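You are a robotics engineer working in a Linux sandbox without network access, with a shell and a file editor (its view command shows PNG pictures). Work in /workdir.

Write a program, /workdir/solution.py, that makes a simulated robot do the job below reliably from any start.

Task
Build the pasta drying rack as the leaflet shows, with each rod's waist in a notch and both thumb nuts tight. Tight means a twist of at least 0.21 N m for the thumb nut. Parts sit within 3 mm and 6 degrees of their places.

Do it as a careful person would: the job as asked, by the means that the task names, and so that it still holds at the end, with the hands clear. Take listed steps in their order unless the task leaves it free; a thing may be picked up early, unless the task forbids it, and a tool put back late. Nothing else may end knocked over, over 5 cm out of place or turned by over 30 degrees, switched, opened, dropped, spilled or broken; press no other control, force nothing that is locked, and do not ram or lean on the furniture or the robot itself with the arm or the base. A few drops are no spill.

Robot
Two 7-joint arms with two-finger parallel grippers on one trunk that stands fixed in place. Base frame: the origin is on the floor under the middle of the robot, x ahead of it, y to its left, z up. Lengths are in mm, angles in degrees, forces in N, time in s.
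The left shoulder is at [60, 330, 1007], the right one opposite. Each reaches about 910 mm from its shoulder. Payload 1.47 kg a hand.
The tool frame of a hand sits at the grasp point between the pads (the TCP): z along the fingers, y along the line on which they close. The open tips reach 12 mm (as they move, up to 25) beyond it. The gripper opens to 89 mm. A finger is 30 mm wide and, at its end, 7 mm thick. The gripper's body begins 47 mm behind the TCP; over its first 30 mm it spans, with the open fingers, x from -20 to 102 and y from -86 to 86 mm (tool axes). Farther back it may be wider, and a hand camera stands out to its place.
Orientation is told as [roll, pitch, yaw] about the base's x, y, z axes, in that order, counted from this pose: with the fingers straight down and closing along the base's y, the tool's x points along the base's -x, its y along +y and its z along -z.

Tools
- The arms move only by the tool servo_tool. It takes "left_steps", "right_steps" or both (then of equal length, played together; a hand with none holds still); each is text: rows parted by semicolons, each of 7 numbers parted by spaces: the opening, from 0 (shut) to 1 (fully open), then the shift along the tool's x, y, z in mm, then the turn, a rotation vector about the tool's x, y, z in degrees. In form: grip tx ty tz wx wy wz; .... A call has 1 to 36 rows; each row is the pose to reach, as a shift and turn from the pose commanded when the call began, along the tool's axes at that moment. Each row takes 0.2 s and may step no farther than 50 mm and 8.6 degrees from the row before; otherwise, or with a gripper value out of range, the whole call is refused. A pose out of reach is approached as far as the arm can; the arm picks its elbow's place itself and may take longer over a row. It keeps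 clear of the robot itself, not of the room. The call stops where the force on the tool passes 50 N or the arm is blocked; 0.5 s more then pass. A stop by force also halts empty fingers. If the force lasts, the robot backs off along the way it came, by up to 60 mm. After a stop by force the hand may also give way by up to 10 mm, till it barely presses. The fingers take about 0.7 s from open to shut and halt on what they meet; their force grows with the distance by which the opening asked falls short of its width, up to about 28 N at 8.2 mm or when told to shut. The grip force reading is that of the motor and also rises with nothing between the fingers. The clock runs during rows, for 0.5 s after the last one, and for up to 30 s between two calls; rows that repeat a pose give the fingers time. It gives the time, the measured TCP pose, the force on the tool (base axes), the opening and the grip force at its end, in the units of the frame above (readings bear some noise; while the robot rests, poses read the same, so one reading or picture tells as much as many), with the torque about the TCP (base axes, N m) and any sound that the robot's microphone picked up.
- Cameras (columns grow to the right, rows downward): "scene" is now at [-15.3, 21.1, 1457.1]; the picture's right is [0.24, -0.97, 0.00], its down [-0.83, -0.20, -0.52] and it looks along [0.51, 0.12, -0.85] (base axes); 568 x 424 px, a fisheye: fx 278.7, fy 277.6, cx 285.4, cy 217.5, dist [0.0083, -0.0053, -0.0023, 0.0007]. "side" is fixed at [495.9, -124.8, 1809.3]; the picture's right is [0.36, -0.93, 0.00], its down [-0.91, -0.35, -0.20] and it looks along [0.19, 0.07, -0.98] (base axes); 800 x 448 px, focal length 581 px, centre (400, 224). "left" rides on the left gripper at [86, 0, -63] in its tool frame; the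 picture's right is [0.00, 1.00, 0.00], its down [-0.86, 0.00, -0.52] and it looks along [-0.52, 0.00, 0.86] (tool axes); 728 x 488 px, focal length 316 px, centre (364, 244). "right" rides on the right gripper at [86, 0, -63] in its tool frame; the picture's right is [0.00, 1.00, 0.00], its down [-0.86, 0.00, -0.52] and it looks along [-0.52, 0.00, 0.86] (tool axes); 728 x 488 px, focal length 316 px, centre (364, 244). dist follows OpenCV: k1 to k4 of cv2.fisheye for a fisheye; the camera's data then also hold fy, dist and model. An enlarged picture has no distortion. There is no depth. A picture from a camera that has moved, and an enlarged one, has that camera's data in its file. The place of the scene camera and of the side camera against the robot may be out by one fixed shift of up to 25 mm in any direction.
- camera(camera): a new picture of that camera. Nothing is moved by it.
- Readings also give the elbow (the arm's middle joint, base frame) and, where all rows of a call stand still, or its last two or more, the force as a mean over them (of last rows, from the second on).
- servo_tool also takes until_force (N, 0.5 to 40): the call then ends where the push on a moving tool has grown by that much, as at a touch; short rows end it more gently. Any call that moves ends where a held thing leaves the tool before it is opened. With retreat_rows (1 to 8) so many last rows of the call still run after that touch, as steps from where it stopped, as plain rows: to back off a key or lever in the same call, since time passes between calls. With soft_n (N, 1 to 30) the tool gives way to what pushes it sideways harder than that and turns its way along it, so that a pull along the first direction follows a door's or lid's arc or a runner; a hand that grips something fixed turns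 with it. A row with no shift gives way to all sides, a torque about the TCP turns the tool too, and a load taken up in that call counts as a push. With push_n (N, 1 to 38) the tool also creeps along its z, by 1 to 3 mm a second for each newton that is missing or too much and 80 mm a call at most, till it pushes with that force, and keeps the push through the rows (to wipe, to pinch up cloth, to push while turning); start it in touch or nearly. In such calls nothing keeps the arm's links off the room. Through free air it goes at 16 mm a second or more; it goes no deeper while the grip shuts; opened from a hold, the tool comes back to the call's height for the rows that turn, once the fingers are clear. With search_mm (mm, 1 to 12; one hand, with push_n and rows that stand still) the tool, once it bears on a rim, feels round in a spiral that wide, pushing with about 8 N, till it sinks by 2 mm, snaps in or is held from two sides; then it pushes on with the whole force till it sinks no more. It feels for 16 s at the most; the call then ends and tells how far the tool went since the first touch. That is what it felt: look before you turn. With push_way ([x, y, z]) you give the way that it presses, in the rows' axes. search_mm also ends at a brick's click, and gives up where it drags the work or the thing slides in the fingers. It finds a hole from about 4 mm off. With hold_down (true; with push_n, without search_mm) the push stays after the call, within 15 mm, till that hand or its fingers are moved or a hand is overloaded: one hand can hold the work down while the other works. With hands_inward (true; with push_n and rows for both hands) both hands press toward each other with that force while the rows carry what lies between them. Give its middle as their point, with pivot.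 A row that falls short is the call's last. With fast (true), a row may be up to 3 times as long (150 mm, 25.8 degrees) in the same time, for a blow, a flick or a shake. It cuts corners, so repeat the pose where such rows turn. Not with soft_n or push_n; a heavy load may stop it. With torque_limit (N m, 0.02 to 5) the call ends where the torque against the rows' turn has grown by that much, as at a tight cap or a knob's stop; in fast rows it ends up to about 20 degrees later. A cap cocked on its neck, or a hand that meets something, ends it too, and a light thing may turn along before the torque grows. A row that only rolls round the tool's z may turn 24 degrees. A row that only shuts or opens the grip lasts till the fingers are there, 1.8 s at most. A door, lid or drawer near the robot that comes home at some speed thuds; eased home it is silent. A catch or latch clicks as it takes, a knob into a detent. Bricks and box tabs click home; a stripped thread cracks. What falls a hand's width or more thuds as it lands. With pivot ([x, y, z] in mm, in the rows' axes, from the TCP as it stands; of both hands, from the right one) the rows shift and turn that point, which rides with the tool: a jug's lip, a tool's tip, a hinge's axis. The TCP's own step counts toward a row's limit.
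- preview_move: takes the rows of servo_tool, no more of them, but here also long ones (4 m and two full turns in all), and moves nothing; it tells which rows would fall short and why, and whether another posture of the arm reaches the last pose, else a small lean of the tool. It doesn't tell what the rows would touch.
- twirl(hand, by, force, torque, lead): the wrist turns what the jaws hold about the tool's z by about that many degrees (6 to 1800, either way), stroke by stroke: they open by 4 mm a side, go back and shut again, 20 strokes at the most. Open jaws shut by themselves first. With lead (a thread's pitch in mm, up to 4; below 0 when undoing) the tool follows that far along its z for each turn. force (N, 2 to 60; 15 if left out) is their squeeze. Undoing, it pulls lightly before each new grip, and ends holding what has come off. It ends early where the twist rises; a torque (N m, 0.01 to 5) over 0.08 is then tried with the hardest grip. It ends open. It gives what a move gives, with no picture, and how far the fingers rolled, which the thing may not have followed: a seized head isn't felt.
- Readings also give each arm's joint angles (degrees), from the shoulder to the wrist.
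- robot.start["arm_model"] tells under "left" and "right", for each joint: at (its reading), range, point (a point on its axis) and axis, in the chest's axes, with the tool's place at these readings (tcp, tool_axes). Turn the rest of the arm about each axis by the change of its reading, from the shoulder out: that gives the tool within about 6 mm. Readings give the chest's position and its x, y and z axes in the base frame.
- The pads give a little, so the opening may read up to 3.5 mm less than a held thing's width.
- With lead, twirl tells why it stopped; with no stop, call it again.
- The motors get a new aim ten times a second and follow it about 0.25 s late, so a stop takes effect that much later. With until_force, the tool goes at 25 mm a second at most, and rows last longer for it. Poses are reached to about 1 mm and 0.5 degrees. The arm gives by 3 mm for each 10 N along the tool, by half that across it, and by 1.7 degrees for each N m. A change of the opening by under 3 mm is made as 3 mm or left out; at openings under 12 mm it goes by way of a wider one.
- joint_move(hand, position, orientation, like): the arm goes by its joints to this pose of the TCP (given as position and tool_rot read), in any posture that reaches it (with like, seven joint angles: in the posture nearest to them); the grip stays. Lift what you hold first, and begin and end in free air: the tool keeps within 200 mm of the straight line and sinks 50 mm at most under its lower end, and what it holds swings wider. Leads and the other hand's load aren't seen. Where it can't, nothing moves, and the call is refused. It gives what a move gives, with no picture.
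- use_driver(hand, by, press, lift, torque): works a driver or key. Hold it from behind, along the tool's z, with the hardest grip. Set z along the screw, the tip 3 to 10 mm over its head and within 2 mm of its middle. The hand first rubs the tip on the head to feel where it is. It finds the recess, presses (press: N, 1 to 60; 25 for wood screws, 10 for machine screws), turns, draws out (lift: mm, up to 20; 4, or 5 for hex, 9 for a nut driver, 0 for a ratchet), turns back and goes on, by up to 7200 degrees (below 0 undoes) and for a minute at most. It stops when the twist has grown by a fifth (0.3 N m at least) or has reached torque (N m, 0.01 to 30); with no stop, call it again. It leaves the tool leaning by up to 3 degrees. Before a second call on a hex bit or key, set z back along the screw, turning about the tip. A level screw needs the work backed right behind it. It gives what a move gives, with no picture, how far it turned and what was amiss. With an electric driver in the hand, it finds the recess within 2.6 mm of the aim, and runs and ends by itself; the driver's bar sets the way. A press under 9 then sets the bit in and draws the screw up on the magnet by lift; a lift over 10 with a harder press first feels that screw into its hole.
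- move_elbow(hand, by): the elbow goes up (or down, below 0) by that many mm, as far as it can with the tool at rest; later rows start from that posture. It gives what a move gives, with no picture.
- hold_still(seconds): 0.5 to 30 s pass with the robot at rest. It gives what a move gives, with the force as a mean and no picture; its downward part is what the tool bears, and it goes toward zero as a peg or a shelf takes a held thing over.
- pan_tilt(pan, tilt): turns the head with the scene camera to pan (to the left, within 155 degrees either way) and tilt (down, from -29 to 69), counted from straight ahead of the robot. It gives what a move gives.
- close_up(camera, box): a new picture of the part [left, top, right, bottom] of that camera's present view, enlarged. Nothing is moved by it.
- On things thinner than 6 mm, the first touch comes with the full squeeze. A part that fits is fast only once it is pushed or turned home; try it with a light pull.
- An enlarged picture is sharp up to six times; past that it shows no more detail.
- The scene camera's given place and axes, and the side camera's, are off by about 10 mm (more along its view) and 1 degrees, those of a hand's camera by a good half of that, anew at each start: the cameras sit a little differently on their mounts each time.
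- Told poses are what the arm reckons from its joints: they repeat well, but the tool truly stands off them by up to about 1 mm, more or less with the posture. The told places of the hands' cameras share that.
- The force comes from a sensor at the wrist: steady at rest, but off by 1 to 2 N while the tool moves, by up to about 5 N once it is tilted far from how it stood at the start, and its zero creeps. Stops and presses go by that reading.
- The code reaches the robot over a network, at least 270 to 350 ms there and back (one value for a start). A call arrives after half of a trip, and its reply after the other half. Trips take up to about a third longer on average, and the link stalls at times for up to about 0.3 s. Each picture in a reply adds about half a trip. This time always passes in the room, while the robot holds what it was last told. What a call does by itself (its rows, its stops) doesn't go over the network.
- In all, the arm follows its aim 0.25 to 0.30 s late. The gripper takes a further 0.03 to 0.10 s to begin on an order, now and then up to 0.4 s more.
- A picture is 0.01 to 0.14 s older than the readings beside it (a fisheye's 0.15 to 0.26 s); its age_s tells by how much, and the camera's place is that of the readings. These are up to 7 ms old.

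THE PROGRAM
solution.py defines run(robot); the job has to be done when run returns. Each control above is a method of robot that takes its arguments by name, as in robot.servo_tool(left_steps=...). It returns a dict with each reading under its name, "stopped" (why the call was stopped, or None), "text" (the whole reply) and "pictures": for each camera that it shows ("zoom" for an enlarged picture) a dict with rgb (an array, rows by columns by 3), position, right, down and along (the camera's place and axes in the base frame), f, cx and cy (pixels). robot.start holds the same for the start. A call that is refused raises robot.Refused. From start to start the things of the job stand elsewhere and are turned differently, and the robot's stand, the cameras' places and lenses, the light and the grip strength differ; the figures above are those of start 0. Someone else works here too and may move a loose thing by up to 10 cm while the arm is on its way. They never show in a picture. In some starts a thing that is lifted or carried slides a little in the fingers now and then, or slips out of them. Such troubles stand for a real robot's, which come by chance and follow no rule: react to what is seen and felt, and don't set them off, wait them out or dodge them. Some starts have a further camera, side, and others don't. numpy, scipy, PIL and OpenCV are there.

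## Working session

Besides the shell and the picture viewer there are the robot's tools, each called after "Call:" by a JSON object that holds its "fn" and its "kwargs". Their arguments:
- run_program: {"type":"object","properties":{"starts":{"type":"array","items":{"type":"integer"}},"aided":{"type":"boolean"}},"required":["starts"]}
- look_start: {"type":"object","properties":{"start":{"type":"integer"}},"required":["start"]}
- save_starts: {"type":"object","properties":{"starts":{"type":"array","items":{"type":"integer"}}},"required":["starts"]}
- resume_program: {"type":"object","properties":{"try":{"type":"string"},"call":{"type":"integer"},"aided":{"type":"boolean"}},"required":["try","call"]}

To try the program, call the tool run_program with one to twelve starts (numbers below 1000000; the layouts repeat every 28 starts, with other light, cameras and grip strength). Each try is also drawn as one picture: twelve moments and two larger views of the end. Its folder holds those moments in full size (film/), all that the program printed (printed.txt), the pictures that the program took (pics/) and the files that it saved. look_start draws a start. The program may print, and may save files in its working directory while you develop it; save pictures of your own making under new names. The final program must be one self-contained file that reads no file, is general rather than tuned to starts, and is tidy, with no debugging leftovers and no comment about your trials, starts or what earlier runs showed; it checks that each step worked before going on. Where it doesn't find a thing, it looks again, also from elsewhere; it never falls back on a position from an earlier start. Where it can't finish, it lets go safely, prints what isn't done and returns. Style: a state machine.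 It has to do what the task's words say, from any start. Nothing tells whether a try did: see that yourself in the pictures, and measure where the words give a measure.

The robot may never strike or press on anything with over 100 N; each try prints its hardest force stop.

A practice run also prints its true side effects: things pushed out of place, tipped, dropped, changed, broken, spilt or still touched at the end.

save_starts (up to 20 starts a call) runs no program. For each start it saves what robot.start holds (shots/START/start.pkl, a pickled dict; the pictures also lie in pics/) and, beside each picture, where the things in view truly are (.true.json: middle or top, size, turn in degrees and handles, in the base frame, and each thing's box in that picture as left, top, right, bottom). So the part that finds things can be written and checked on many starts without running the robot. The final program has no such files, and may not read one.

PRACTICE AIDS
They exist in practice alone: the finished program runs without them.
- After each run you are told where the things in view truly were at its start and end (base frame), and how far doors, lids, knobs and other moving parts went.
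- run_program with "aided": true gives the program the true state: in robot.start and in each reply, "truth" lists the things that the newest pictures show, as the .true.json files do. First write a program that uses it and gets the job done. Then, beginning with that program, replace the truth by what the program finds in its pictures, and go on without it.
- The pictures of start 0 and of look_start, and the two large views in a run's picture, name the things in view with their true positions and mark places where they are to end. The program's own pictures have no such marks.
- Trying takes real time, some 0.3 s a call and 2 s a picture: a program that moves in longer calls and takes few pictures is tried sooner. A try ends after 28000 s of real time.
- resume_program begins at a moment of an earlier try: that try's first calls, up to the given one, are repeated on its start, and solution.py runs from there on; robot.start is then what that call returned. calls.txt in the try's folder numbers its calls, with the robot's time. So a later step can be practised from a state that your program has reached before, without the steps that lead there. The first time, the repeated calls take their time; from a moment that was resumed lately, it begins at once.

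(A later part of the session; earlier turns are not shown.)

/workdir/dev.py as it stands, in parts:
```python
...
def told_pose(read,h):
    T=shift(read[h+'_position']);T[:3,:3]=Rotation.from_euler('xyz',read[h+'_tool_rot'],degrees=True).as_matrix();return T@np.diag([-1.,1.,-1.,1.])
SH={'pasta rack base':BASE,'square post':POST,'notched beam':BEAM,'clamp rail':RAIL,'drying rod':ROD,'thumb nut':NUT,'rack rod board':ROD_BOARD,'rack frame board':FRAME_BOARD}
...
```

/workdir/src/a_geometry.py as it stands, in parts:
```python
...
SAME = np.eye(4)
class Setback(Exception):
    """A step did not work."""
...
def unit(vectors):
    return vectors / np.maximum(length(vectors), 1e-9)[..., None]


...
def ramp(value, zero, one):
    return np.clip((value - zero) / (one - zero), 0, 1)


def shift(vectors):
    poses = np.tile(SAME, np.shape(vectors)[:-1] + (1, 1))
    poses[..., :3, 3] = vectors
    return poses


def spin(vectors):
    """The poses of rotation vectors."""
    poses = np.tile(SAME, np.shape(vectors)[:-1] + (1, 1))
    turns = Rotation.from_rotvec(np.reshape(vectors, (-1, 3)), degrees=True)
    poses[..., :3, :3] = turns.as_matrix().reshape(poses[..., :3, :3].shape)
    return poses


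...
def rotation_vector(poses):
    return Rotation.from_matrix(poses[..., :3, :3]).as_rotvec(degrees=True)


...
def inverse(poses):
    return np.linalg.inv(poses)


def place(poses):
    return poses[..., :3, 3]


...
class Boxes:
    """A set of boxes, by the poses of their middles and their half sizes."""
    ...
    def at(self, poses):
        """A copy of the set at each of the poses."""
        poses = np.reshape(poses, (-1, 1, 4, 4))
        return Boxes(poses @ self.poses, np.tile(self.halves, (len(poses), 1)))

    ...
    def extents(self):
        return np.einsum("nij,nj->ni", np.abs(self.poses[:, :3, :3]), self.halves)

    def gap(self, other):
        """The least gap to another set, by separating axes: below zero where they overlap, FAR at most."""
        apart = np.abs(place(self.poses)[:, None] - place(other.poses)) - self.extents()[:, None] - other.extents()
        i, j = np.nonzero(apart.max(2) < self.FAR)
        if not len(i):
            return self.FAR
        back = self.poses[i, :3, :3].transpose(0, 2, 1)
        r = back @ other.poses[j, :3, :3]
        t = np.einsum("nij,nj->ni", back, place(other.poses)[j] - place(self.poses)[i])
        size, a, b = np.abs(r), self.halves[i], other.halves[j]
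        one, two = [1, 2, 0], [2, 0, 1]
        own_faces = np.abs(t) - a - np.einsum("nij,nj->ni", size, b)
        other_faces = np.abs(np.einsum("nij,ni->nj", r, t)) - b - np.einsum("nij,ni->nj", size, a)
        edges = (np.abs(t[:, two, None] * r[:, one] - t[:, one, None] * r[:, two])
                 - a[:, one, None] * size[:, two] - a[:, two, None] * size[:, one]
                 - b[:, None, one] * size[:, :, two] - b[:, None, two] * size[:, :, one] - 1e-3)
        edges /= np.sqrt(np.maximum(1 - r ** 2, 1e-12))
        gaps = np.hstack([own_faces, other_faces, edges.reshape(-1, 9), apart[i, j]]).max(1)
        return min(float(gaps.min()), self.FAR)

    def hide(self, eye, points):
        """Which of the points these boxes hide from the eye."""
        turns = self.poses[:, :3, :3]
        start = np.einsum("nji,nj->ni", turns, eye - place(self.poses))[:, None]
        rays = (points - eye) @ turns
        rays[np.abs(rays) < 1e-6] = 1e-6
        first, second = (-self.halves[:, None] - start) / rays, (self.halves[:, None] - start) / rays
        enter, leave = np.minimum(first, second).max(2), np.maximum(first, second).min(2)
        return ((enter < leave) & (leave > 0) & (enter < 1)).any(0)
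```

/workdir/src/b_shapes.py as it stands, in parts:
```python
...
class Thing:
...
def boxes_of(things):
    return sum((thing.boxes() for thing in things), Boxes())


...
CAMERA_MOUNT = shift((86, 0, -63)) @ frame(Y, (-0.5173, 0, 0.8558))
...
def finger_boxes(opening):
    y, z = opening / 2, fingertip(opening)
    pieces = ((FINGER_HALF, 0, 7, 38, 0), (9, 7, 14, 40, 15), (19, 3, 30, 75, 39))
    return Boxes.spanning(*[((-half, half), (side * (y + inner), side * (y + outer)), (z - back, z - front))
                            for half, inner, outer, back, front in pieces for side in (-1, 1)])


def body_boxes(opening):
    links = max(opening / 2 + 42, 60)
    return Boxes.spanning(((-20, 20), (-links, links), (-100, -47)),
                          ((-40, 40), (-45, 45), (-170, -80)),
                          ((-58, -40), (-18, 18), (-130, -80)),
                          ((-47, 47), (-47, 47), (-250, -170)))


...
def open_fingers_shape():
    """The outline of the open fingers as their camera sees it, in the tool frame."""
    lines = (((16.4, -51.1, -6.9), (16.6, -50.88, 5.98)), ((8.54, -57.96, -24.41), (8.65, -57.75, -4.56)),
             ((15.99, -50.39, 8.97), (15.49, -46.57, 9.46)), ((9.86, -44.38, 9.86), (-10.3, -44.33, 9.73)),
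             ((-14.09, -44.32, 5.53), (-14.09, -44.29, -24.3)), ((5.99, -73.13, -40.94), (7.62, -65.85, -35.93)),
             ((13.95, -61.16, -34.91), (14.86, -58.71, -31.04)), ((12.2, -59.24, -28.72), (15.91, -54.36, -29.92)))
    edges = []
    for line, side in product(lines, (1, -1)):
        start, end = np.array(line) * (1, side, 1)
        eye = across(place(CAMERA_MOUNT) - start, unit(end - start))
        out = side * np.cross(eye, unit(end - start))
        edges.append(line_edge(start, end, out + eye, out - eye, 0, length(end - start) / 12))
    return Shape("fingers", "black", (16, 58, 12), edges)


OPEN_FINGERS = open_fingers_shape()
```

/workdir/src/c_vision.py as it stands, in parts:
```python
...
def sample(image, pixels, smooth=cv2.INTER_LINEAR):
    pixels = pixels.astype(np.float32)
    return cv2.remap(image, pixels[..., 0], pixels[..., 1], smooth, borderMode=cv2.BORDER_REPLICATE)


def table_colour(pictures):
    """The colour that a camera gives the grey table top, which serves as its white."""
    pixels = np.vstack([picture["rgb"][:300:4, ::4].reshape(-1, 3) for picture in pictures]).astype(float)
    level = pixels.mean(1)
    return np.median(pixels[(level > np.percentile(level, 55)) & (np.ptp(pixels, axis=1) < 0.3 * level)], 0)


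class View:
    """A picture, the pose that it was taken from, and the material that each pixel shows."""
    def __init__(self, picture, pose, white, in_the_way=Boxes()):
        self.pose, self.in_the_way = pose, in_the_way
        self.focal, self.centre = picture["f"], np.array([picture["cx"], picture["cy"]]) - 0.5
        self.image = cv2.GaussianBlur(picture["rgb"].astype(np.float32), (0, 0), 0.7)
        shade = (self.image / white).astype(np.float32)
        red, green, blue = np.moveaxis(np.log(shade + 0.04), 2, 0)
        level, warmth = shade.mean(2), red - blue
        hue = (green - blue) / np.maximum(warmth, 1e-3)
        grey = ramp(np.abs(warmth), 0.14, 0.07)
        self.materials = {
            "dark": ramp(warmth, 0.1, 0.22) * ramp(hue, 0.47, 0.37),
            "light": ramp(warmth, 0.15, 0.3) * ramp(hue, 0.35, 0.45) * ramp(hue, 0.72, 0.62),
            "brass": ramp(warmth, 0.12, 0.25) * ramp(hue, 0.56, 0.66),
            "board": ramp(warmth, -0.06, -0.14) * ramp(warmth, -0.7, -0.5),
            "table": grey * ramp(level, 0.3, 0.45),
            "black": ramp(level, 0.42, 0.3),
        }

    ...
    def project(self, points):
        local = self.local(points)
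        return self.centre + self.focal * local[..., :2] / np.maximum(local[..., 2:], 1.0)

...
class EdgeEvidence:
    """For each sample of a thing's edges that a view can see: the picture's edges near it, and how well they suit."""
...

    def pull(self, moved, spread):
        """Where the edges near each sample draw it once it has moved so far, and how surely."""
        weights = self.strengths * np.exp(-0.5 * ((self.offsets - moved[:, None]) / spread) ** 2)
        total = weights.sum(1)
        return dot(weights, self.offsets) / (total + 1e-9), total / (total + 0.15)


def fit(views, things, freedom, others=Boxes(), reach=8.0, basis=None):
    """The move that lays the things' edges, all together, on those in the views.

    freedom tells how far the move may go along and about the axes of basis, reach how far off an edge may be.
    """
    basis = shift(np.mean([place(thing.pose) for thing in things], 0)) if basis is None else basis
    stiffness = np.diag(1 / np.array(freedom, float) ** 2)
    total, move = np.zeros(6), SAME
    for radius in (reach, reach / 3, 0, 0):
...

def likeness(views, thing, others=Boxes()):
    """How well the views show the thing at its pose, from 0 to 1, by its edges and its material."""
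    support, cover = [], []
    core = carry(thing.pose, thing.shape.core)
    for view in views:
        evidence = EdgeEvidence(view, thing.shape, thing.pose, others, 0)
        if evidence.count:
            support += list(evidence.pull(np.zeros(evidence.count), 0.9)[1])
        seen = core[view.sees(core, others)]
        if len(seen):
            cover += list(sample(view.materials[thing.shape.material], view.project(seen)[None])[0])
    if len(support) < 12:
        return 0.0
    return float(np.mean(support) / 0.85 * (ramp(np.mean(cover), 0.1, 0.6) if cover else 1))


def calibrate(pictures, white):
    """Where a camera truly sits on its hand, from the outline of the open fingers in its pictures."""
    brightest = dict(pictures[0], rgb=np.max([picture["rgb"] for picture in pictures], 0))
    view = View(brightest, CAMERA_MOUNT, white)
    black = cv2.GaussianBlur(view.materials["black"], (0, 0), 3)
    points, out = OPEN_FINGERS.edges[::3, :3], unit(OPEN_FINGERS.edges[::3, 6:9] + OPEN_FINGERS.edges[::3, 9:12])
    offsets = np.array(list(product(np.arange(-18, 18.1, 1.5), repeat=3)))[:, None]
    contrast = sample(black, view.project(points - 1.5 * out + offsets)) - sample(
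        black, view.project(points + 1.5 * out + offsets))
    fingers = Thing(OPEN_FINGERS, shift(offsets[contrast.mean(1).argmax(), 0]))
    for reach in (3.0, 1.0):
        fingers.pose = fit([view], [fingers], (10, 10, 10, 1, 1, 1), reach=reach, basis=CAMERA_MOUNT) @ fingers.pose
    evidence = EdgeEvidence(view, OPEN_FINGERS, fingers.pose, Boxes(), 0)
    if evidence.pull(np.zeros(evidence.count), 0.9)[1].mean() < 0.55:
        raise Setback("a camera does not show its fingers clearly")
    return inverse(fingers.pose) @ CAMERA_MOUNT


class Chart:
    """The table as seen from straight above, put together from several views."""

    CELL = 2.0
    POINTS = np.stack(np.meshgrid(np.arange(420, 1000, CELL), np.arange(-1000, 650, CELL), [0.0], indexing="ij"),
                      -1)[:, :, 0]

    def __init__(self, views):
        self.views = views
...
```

View /workdir/v/a.png

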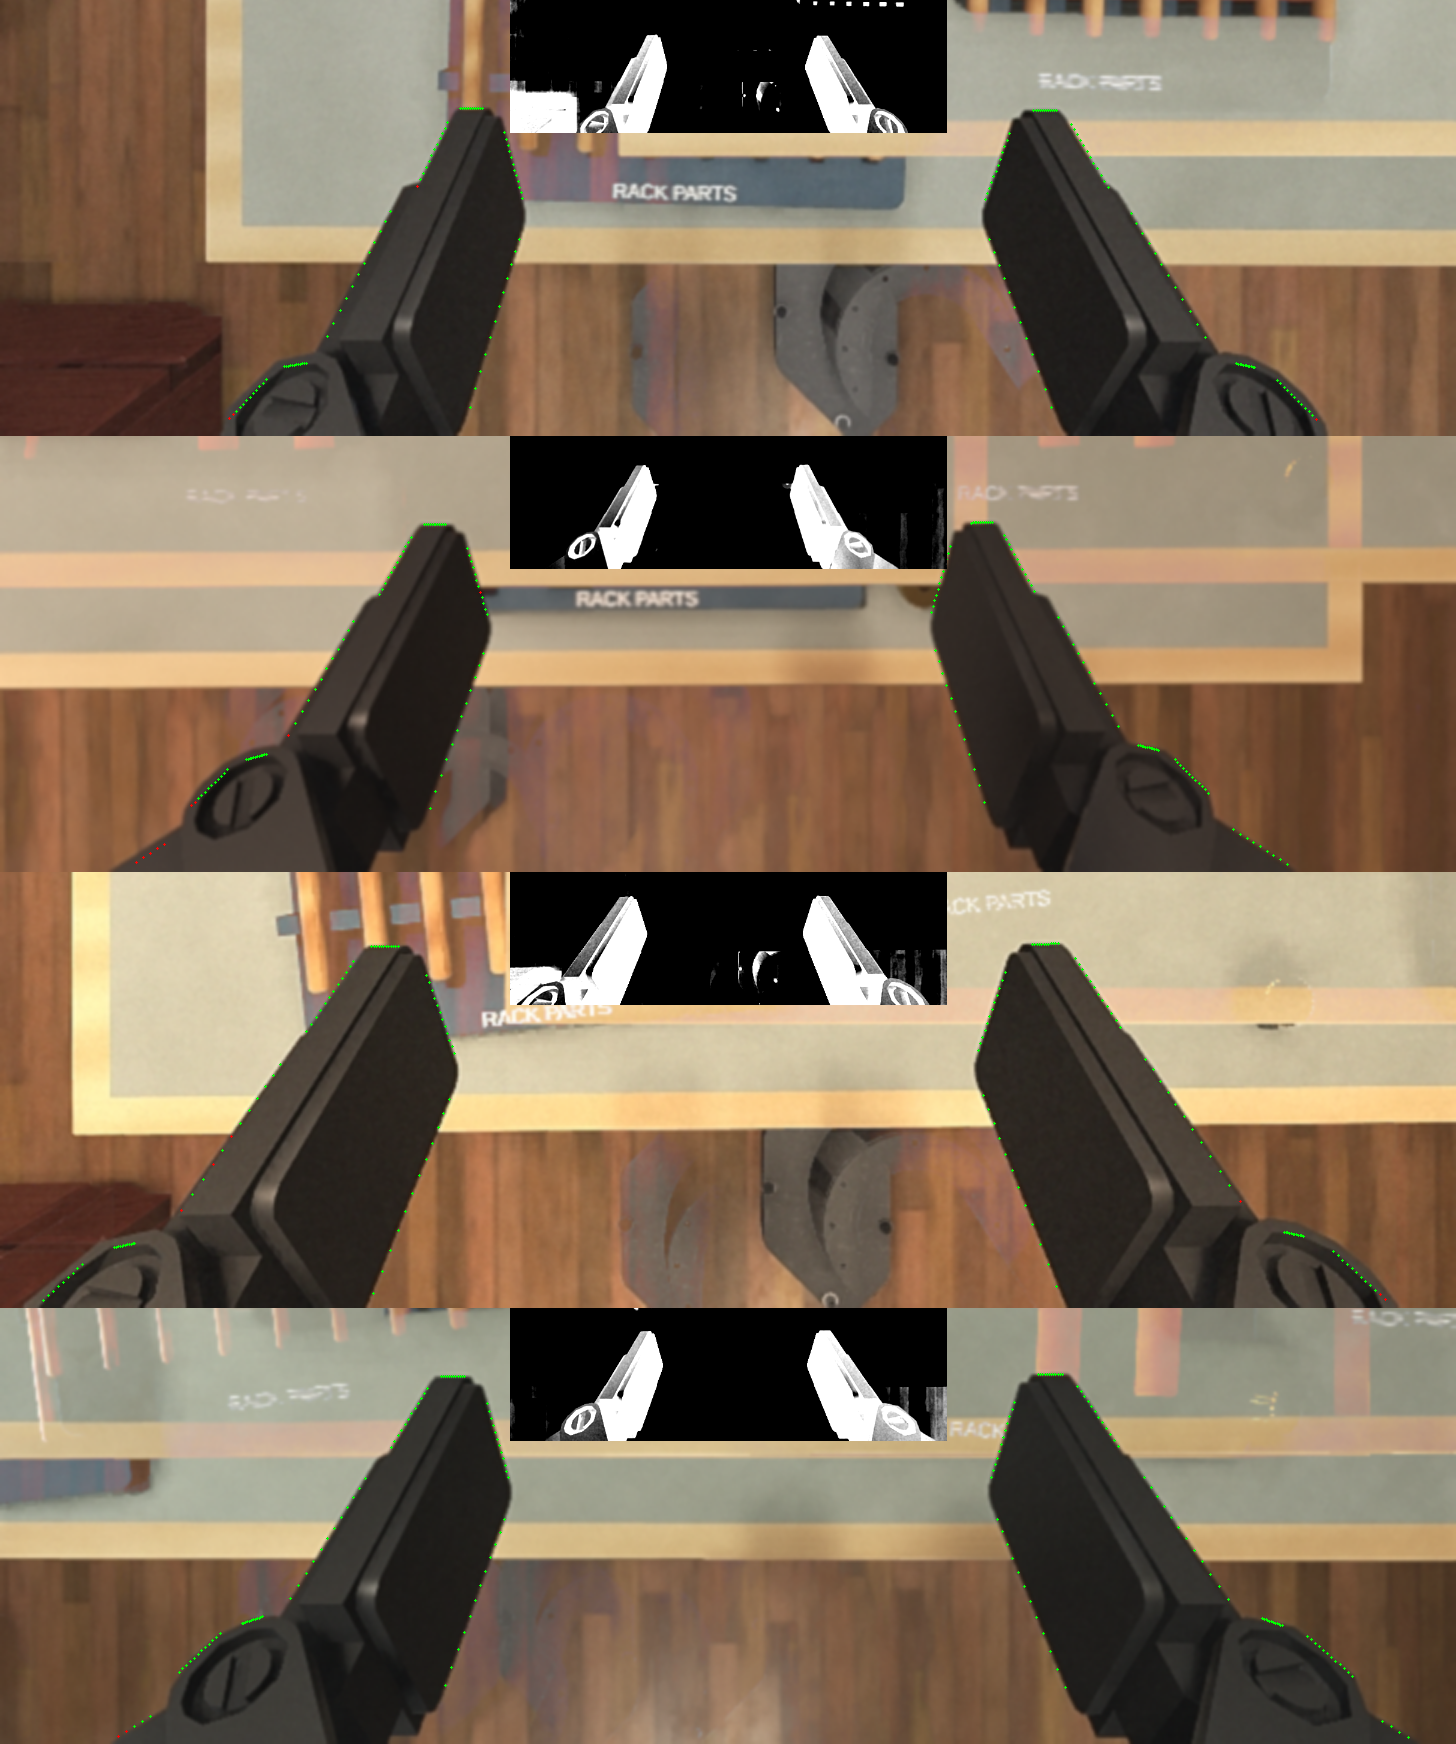

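```bash
cd /workdir && python3 - <<'E'
import re
s=open('src/a_geometry.py').read()
old=s[s.index('    def gap(self, other):'):s.index('    def hide(self')]
new='''    def gaps(self, other):
        """Each box's gap to another set, by separating axes: below zero where they overlap, FAR at most."""
        apart = np.abs(place(self.poses)[:, None] - place(other.poses)) - self.extents()[:, None] - other.extents()
        i, j = np.nonzero(apart.max(2) < self.FAR)
        back = self.poses[i, :3, :3].transpose(0, 2, 1)
        r = back @ other.poses[j, :3, :3]
        t = np.einsum("nij,nj->ni", back, place(other.poses)[j] - place(self.poses)[i])
        size, a, b = np.abs(r), self.halves[i], other.halves[j]
        one, two = [1, 2, 0], [2, 0, 1]
        own_faces = np.abs(t) - a - np.einsum("nij,nj->ni", size, b)
        other_faces = np.abs(np.einsum("nij,ni->nj", r, t)) - b - np.einsum("nij,ni->nj", size, a)
        edges = (np.abs(t[:, two, None] * r[:, one] - t[:, one, None] * r[:, two])
                 - a[:, one, None] * size[:, two] - a[:, two, None] * size[:, one]
                 - b[:, None, one] * size[:, :, two] - b[:, None, two] * size[:, :, one] - 1e-3)
        edges /= np.sqrt(np.maximum(1 - r ** 2, 1e-12))
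        gaps = np.full(len(self.poses), self.FAR)
        np.minimum.at(gaps, i, np.hstack([own_faces, other_faces, edges.reshape(-1, 9), apart[i, j]]).max(1))
        return gaps

    def gap(self, other):
        return self.gaps(other).min()

'''
open('src/a_geometry.py','w').write(s.replace(old,new))
s=open('src/b_shapes.py').read()
s=s.replace('''((5.99, -73.13, -40.94), (7.62, -65.85, -35.93)),
             ((13.95, -61.16, -34.91), (14.86, -58.71, -31.04)), ((12.2, -59.24, -28.72), (15.91, -54.36, -29.92)))''',')').replace('-24.3)), )','-24.3)))')
open('src/b_shapes.py','w').write(s)
s=open('src/c_vision.py').read()
s=s.replace('"black": ramp(level, 0.42, 0.3),','"black": ramp(level, 0.62, 0.48) * ramp(warmth, 0.45, 0.25),')
old=s[s.index('def fit(views'):s.index('def likeness')]
new='''def settle(evidence, slopes, freedom, so_far):
    """The step of the unknowns that best lays the samples on edges, trusting nearer edges more and more."""
    stiffness = np.diag(1 / np.array(freedom, float) ** 2)
    share = min(1.0, 10 * len(freedom) / max(sum(e.count for e in evidence), 1))
    step = np.zeros(len(freedom))
    for narrowed in np.linspace(0, 1, 8):
        matrix, vector = stiffness.copy(), -stiffness @ so_far
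        for e, slope in zip(evidence, slopes):
            spread = (e.reach / 2) ** (1 - narrowed) * 0.6 ** narrowed
            aim, sureness = e.pull(slope @ step, spread)
            weighted = slope.T * sureness * share / min(spread, 2.0) ** 2
            matrix += weighted @ slope
            vector += weighted @ aim
        step = np.linalg.solve(matrix, vector)
    return step


def nudge(basis, amounts):
    """The move of so much shift and turn along and about the axes of basis."""
    return basis @ shift(amounts[:3]) @ spin(amounts[3:]) @ inverse(basis)


def fit(views, things, freedom, others=Boxes(), reach=8.0, basis=None):
    """The move that lays the things' edges, all together, on those in the views.

    freedom tells how far the move may go along and about the axes of basis, reach how far off an edge may be.
    """
    basis = shift(np.mean([place(thing.pose) for thing in things], 0)) if basis is None else basis
    total = np.zeros(6)
    for radius in (reach, reach / 3, 0, 0):
        move = nudge(basis, total)
        evidence = [EdgeEvidence(view, thing.shape, move @ thing.pose,
                                 others + boxes_of(t for t in things if t is not thing).at(move), radius)
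                    for view in views for thing in things]
        evidence = [e for e in evidence if e.count]
        total += settle(evidence, [e.slopes_in(basis) for e in evidence], freedom, total)
    return nudge(basis, total)


'''
s=s.replace(old,new)
s=s.replace('''    def pull(self, moved, spread):''','''    def slopes_in(self, basis):
        """How many pixels each sample moves for each mm and degree along and about the axes of basis."""
        turning = np.radians(np.cross(self.points - place(basis), self.slopes))
        return np.hstack([self.slopes @ basis[:3, :3], turning @ basis[:3, :3]])

    def pull(self, moved, spread):''')
old=s[s.index('def calibrate'):s.index('class Chart')]
new='''def finger_view(pictures, white):
    """A view, in the tool frame, of the open fingers alone: what is dark in every picture. Their outline tells
    where the camera truly sits on the hand."""
    view = View(dict(pictures[0], rgb=np.max([picture["rgb"] for picture in pictures], 0)), CAMERA_MOUNT, white)
    black = cv2.GaussianBlur(view.materials["black"], (0, 0), 3)
    points, out = OPEN_FINGERS.edges[::2, :3], unit(OPEN_FINGERS.edges[::2, 6:9] + OPEN_FINGERS.edges[::2, 9:12])
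    offsets = np.array(list(product(np.arange(-18, 18.1, 1.5), repeat=3)))[:, None]
    inside, outside = (sample(black, view.project(points + way * out + offsets)).mean(1) for way in (-1.5, 1.5))
    fingers = Thing(OPEN_FINGERS, shift(offsets[np.argmax(inside - outside), 0]))
    for reach in (3.0, 1.0):
        fingers.pose = fit([view], [fingers], (10, 10, 10, .4, .4, .4), reach=reach, basis=CAMERA_MOUNT) @ fingers.pose
    evidence = EdgeEvidence(view, OPEN_FINGERS, fingers.pose, Boxes(), 0)
    if evidence.pull(np.zeros(evidence.count), 0.9)[1].mean() < 0.5:
        raise Setback("a camera does not show its fingers clearly")
    view.pose = inverse(fingers.pose) @ CAMERA_MOUNT
    return view


def refine_mount(fingers, views, things):
    """Shifts and turns a camera on its hand till all its views agree on its fingers and on some level things."""
    things = [Thing(thing.shape, thing.pose) for thing in things]
    freedom = np.r_[3, 3, 3, 1, 1, 1, 5, np.tile((10, 10, 3), len(things))]
    total = np.zeros(len(freedom))
    for radius in (4, 2, 0, 0):
        evidence = [EdgeEvidence(fingers, OPEN_FINGERS, SAME, Boxes(), 0)]
        slopes = [np.pad(-evidence[0].slopes_in(fingers.pose), ((0, 0), (0, len(freedom) - 6)))]
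        for view, (i, thing) in product(views, enumerate(things)):
            e = EdgeEvidence(view, thing.shape, thing.pose, boxes_of(t for t in things if t is not thing), radius)
            if e.count:
                slope, own = np.zeros((e.count, len(freedom))), e.slopes_in(shift(place(thing.pose)))
                slope[:, :6], slope[:, 6] = -e.slopes_in(view.pose), own[:, 2]
                slope[:, 7 + 3 * i:10 + 3 * i] = own[:, [0, 1, 5]]
                evidence.append(e)
                slopes.append(slope)
        step = settle(evidence, slopes, freedom, total)
        total += step
        for view in views + [fingers]:
            view.pose = view.pose @ nudge(SAME, step[:6])
        for thing, (x, y, yaw) in zip(things, step[7:].reshape(-1, 3)):
            thing.pose = nudge(shift(place(thing.pose)), np.array((x, y, step[6], 0, 0, yaw))) @ thing.pose


'''
s=s.replace(old,new)
open('src/c_vision.py','w').write(s)
E
cat > t7.py <<'E'
from dev import *
ba=pickle.load(open('ba.pkl','rb'))
rng=np.random.default_rng(0)
for st in (2,8,18,4):
  for h in ('right','left'):
    ds=[pickle.load(open(f,'rb')) for f in sorted(glob.glob(f'runs/010_start{st}/s_{h}_*.pkl'))]
    pics=[d['pic'] for d in ds];w=table_colour(pics);t=time.time()
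    b=ba[st,h,'tool'];x=b['x'];B=CAMERA_MOUNT@shift(x[:3])@spin(x[3:6]);o=[]
    for sub in (None,('pasta rack base',),'all'):
        fv=finger_view(pics,w)
        if sub:
            vs=[View(d['pic'],told_pose(d['read'],h)@fv.pose,w,(finger_boxes(88.7)+body_boxes(88.7)).at(told_pose(d['read'],h))) for d in ds]
            th=[Thing(SH[n],shift(rng.normal(size=3)*[1,1,0])@T) for n,T in zip(b['names'],b['objs']) if sub=='all' or n in sub]
            refine_mount(fv,vs,th)
        D=inverse(B)@fv.pose;o+=[place(D).round(1),rotation_vector(D).round(2),'|']
    print(st,h[0],*o,round(time.time()-t,2))
E
python3 t7.py
```

```text
2 r [-0.1 -0.1  0.5] [0.16 0.01 0.08] | [-0.3  0.4  0.3] [ 0.46  0.06 -0.05] | [-0.  -0.3  0.6] [ 0.04 -0.09 -0.09] | 1.25
2 l [-0.1  0.5  0.1] [ 0.04  0.03 -0.07] | [0.4 0.1 0.3] [-0.2  -0.16 -0.04] | [-0.1  0.7 -0. ] [ 0.14  0.03 -0.16] | 1.07
8 r [-0.6  1.  -0.8] [ 0.1   0.14 -0.07] | [-0.4  0.7 -0.7] [-0.08  0.06 -0.01] | [-0.4  0.8 -0.7] [-0.02  0.02 -0.01] | 1.1
8 l [0.4 0.2 0.3] [-0.05 -0.15  0.08] | [0.1 0.4 0.2] [ 0.04 -0.01  0.04] | [-0.1  0.6  0.2] [ 0.15  0.05 -0.1 ] | 1.07
18 r [-0.6  0.5 -0.9] [ 0.12  0.12 -0.02] | [-0.4  0.6 -1. ] [0.15 0.04 0.01] | [-0.3  0.3 -0.8] [ 0.01 -0.   -0.01] | 1.06
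18 l [-0.6  0.6 -0.2] [ 0.17  0.2  -0.11] | [-0.4  0.5 -0.1] [ 0.1   0.1  -0.03] | [-0.3  0.5 -0.1] [ 0.08  0.02 -0.1 ] | 0.99
4 r [-0.4  0.9 -1.3] [ 0.21  0.05 -0.07] | [-0.3  0.7 -1.2] [0.07 0.05 0.  ] | [-0.4  0.6 -1.1] [ 0.01  0.05 -0.02] | 0.93
4 l [0.2 0.3 0.1] [ 0.03 -0.05  0.06] | [ 0.1  0.4 -0. ] [ 0.13 -0.04  0.05] | [-0.   0.5 -0.1] [0.17 0.04 0.02] | 0.89
```

```bash
cd /workdir && python3 - <<'E'
s=open('src/c_vision.py').read()
open('old/refine_mount.py','w').write(s[s.index('def refine_mount'):s.index('class Chart')])
s=s.replace(s[s.index('def refine_mount'):s.index('class Chart')],'')
old=s[s.index('def finger_view'):s.index('    black = cv2')]
s=s.replace(old,'''def camera_mount(pictures, white):
    """Where a camera truly sits on its hand, from the outline of the open fingers: what is dark in every picture."""
    view = View(dict(pictures[0], rgb=np.max([picture["rgb"] for picture in pictures], 0)), CAMERA_MOUNT, white)
''').replace('''    view.pose = inverse(fingers.pose) @ CAMERA_MOUNT
    return view
''','''    return inverse(fingers.pose) @ CAMERA_MOUNT
''').replace('(10, 10, 10, .4, .4, .4)','(10, 10, 10, 1, 1, 1)')
open('src/c_vision.py','w').write(s)
E
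cat > t7.py <<'E'
from dev import *
ba=pickle.load(open('ba.pkl','rb'))
rng=np.random.default_rng(0)
for st in (2,8,18,4):
  for h in ('right','left'):
    ds=[pickle.load(open(f,'rb')) for f in sorted(glob.glob(f'runs/010_start{st}/?_{h}_*.pkl'))]
    pics=[d['pic'] for d in ds];w=table_colour(pics[9:])
    b=ba[st,h,'tool'];x=b['x'];B=CAMERA_MOUNT@shift(x[:3])@spin(x[3:6]);o=[]
    for k in range(8):
        sub=pics[9:]+([] if k==0 else [pics[k+1]])
        D=inverse(B)@camera_mount(sub,w);o.append(np.r_[place(D),rotation_vector(D)])
    o=np.array(o);print(st,h[0],o[0].round(2),o.mean(0).round(2),o.std(0).round(2))
A={'right':[],'left':[]}
for st in range(28):
    d=pickle.load(open(f'shots/{st}/start.pkl','rb'))
    for h in A:
        try:
            D=inverse(CAMERA_MOUNT)@camera_mount([d['pictures'][h]],np.array([165,170,160.]));A[h].append(np.r_[place(D),rotation_vector(D)])
        except Setback as e:print(st,h,'fail')
for h in A:print(h,np.mean(A[h],0).round(2),np.std(A[h],0).round(2),np.abs(A[h]).max(0).round(2))
E
python3 t7.py
```

```text
2 r [-0.12 -0.23  0.59  0.07  0.02  0.07] [-0.15 -0.32  0.62  0.02  0.03  0.07] [0.09 0.09 0.03 0.05 0.04 0.01]
2 l [-0.12  0.52  0.09  0.05  0.06 -0.08] [-0.17  0.49  0.1   0.03  0.08 -0.09] [0.13 0.07 0.04 0.04 0.06 0.01]
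8 r [-0.38  1.02 -0.87  0.14  0.03 -0.04] [-0.41  0.95 -0.85  0.1   0.04 -0.04] [0.04 0.11 0.04 0.06 0.02 0.  ]
8 l [ 0.19  0.37  0.22  0.05 -0.04  0.05] [ 0.17  0.32  0.23  0.02 -0.03  0.04] [0.12 0.06 0.03 0.04 0.05 0.02]
18 r [-0.59  0.42 -0.89  0.06  0.13 -0.03] [-0.5   0.36 -0.87  0.03  0.09 -0.02] [0.17 0.15 0.06 0.08 0.07 0.02]
18 l [-0.57  0.64 -0.17  0.18  0.16 -0.09] [-0.62  0.59 -0.16  0.15  0.19 -0.1 ] [0.13 0.11 0.06 0.07 0.06 0.01]
4 r [-0.52  0.96 -1.33  0.24  0.09 -0.08] [-0.57  0.93 -1.3   0.22  0.12 -0.09] [0.06 0.14 0.06 0.08 0.03 0.01]
4 l [-0.03  0.28  0.04  0.03  0.04  0.03] [-0.02  0.27  0.04  0.03  0.04  0.04] [0.05 0.05 0.03 0.03 0.02 0.01]
right [-0.54  0.46 -2.66 -0.03 -0.09  0.06] [2.79 3.42 5.08 0.37 0.37 0.35] [ 4.96  8.23 14.28  1.07  0.84  0.71]
left [ 0.07 -0.84 -0.94  0.06  0.18 -0.07] [3.61 3.46 6.3  0.41 0.3  0.28] [ 6.73  7.49 12.46  1.23  0.84  0.66]
```

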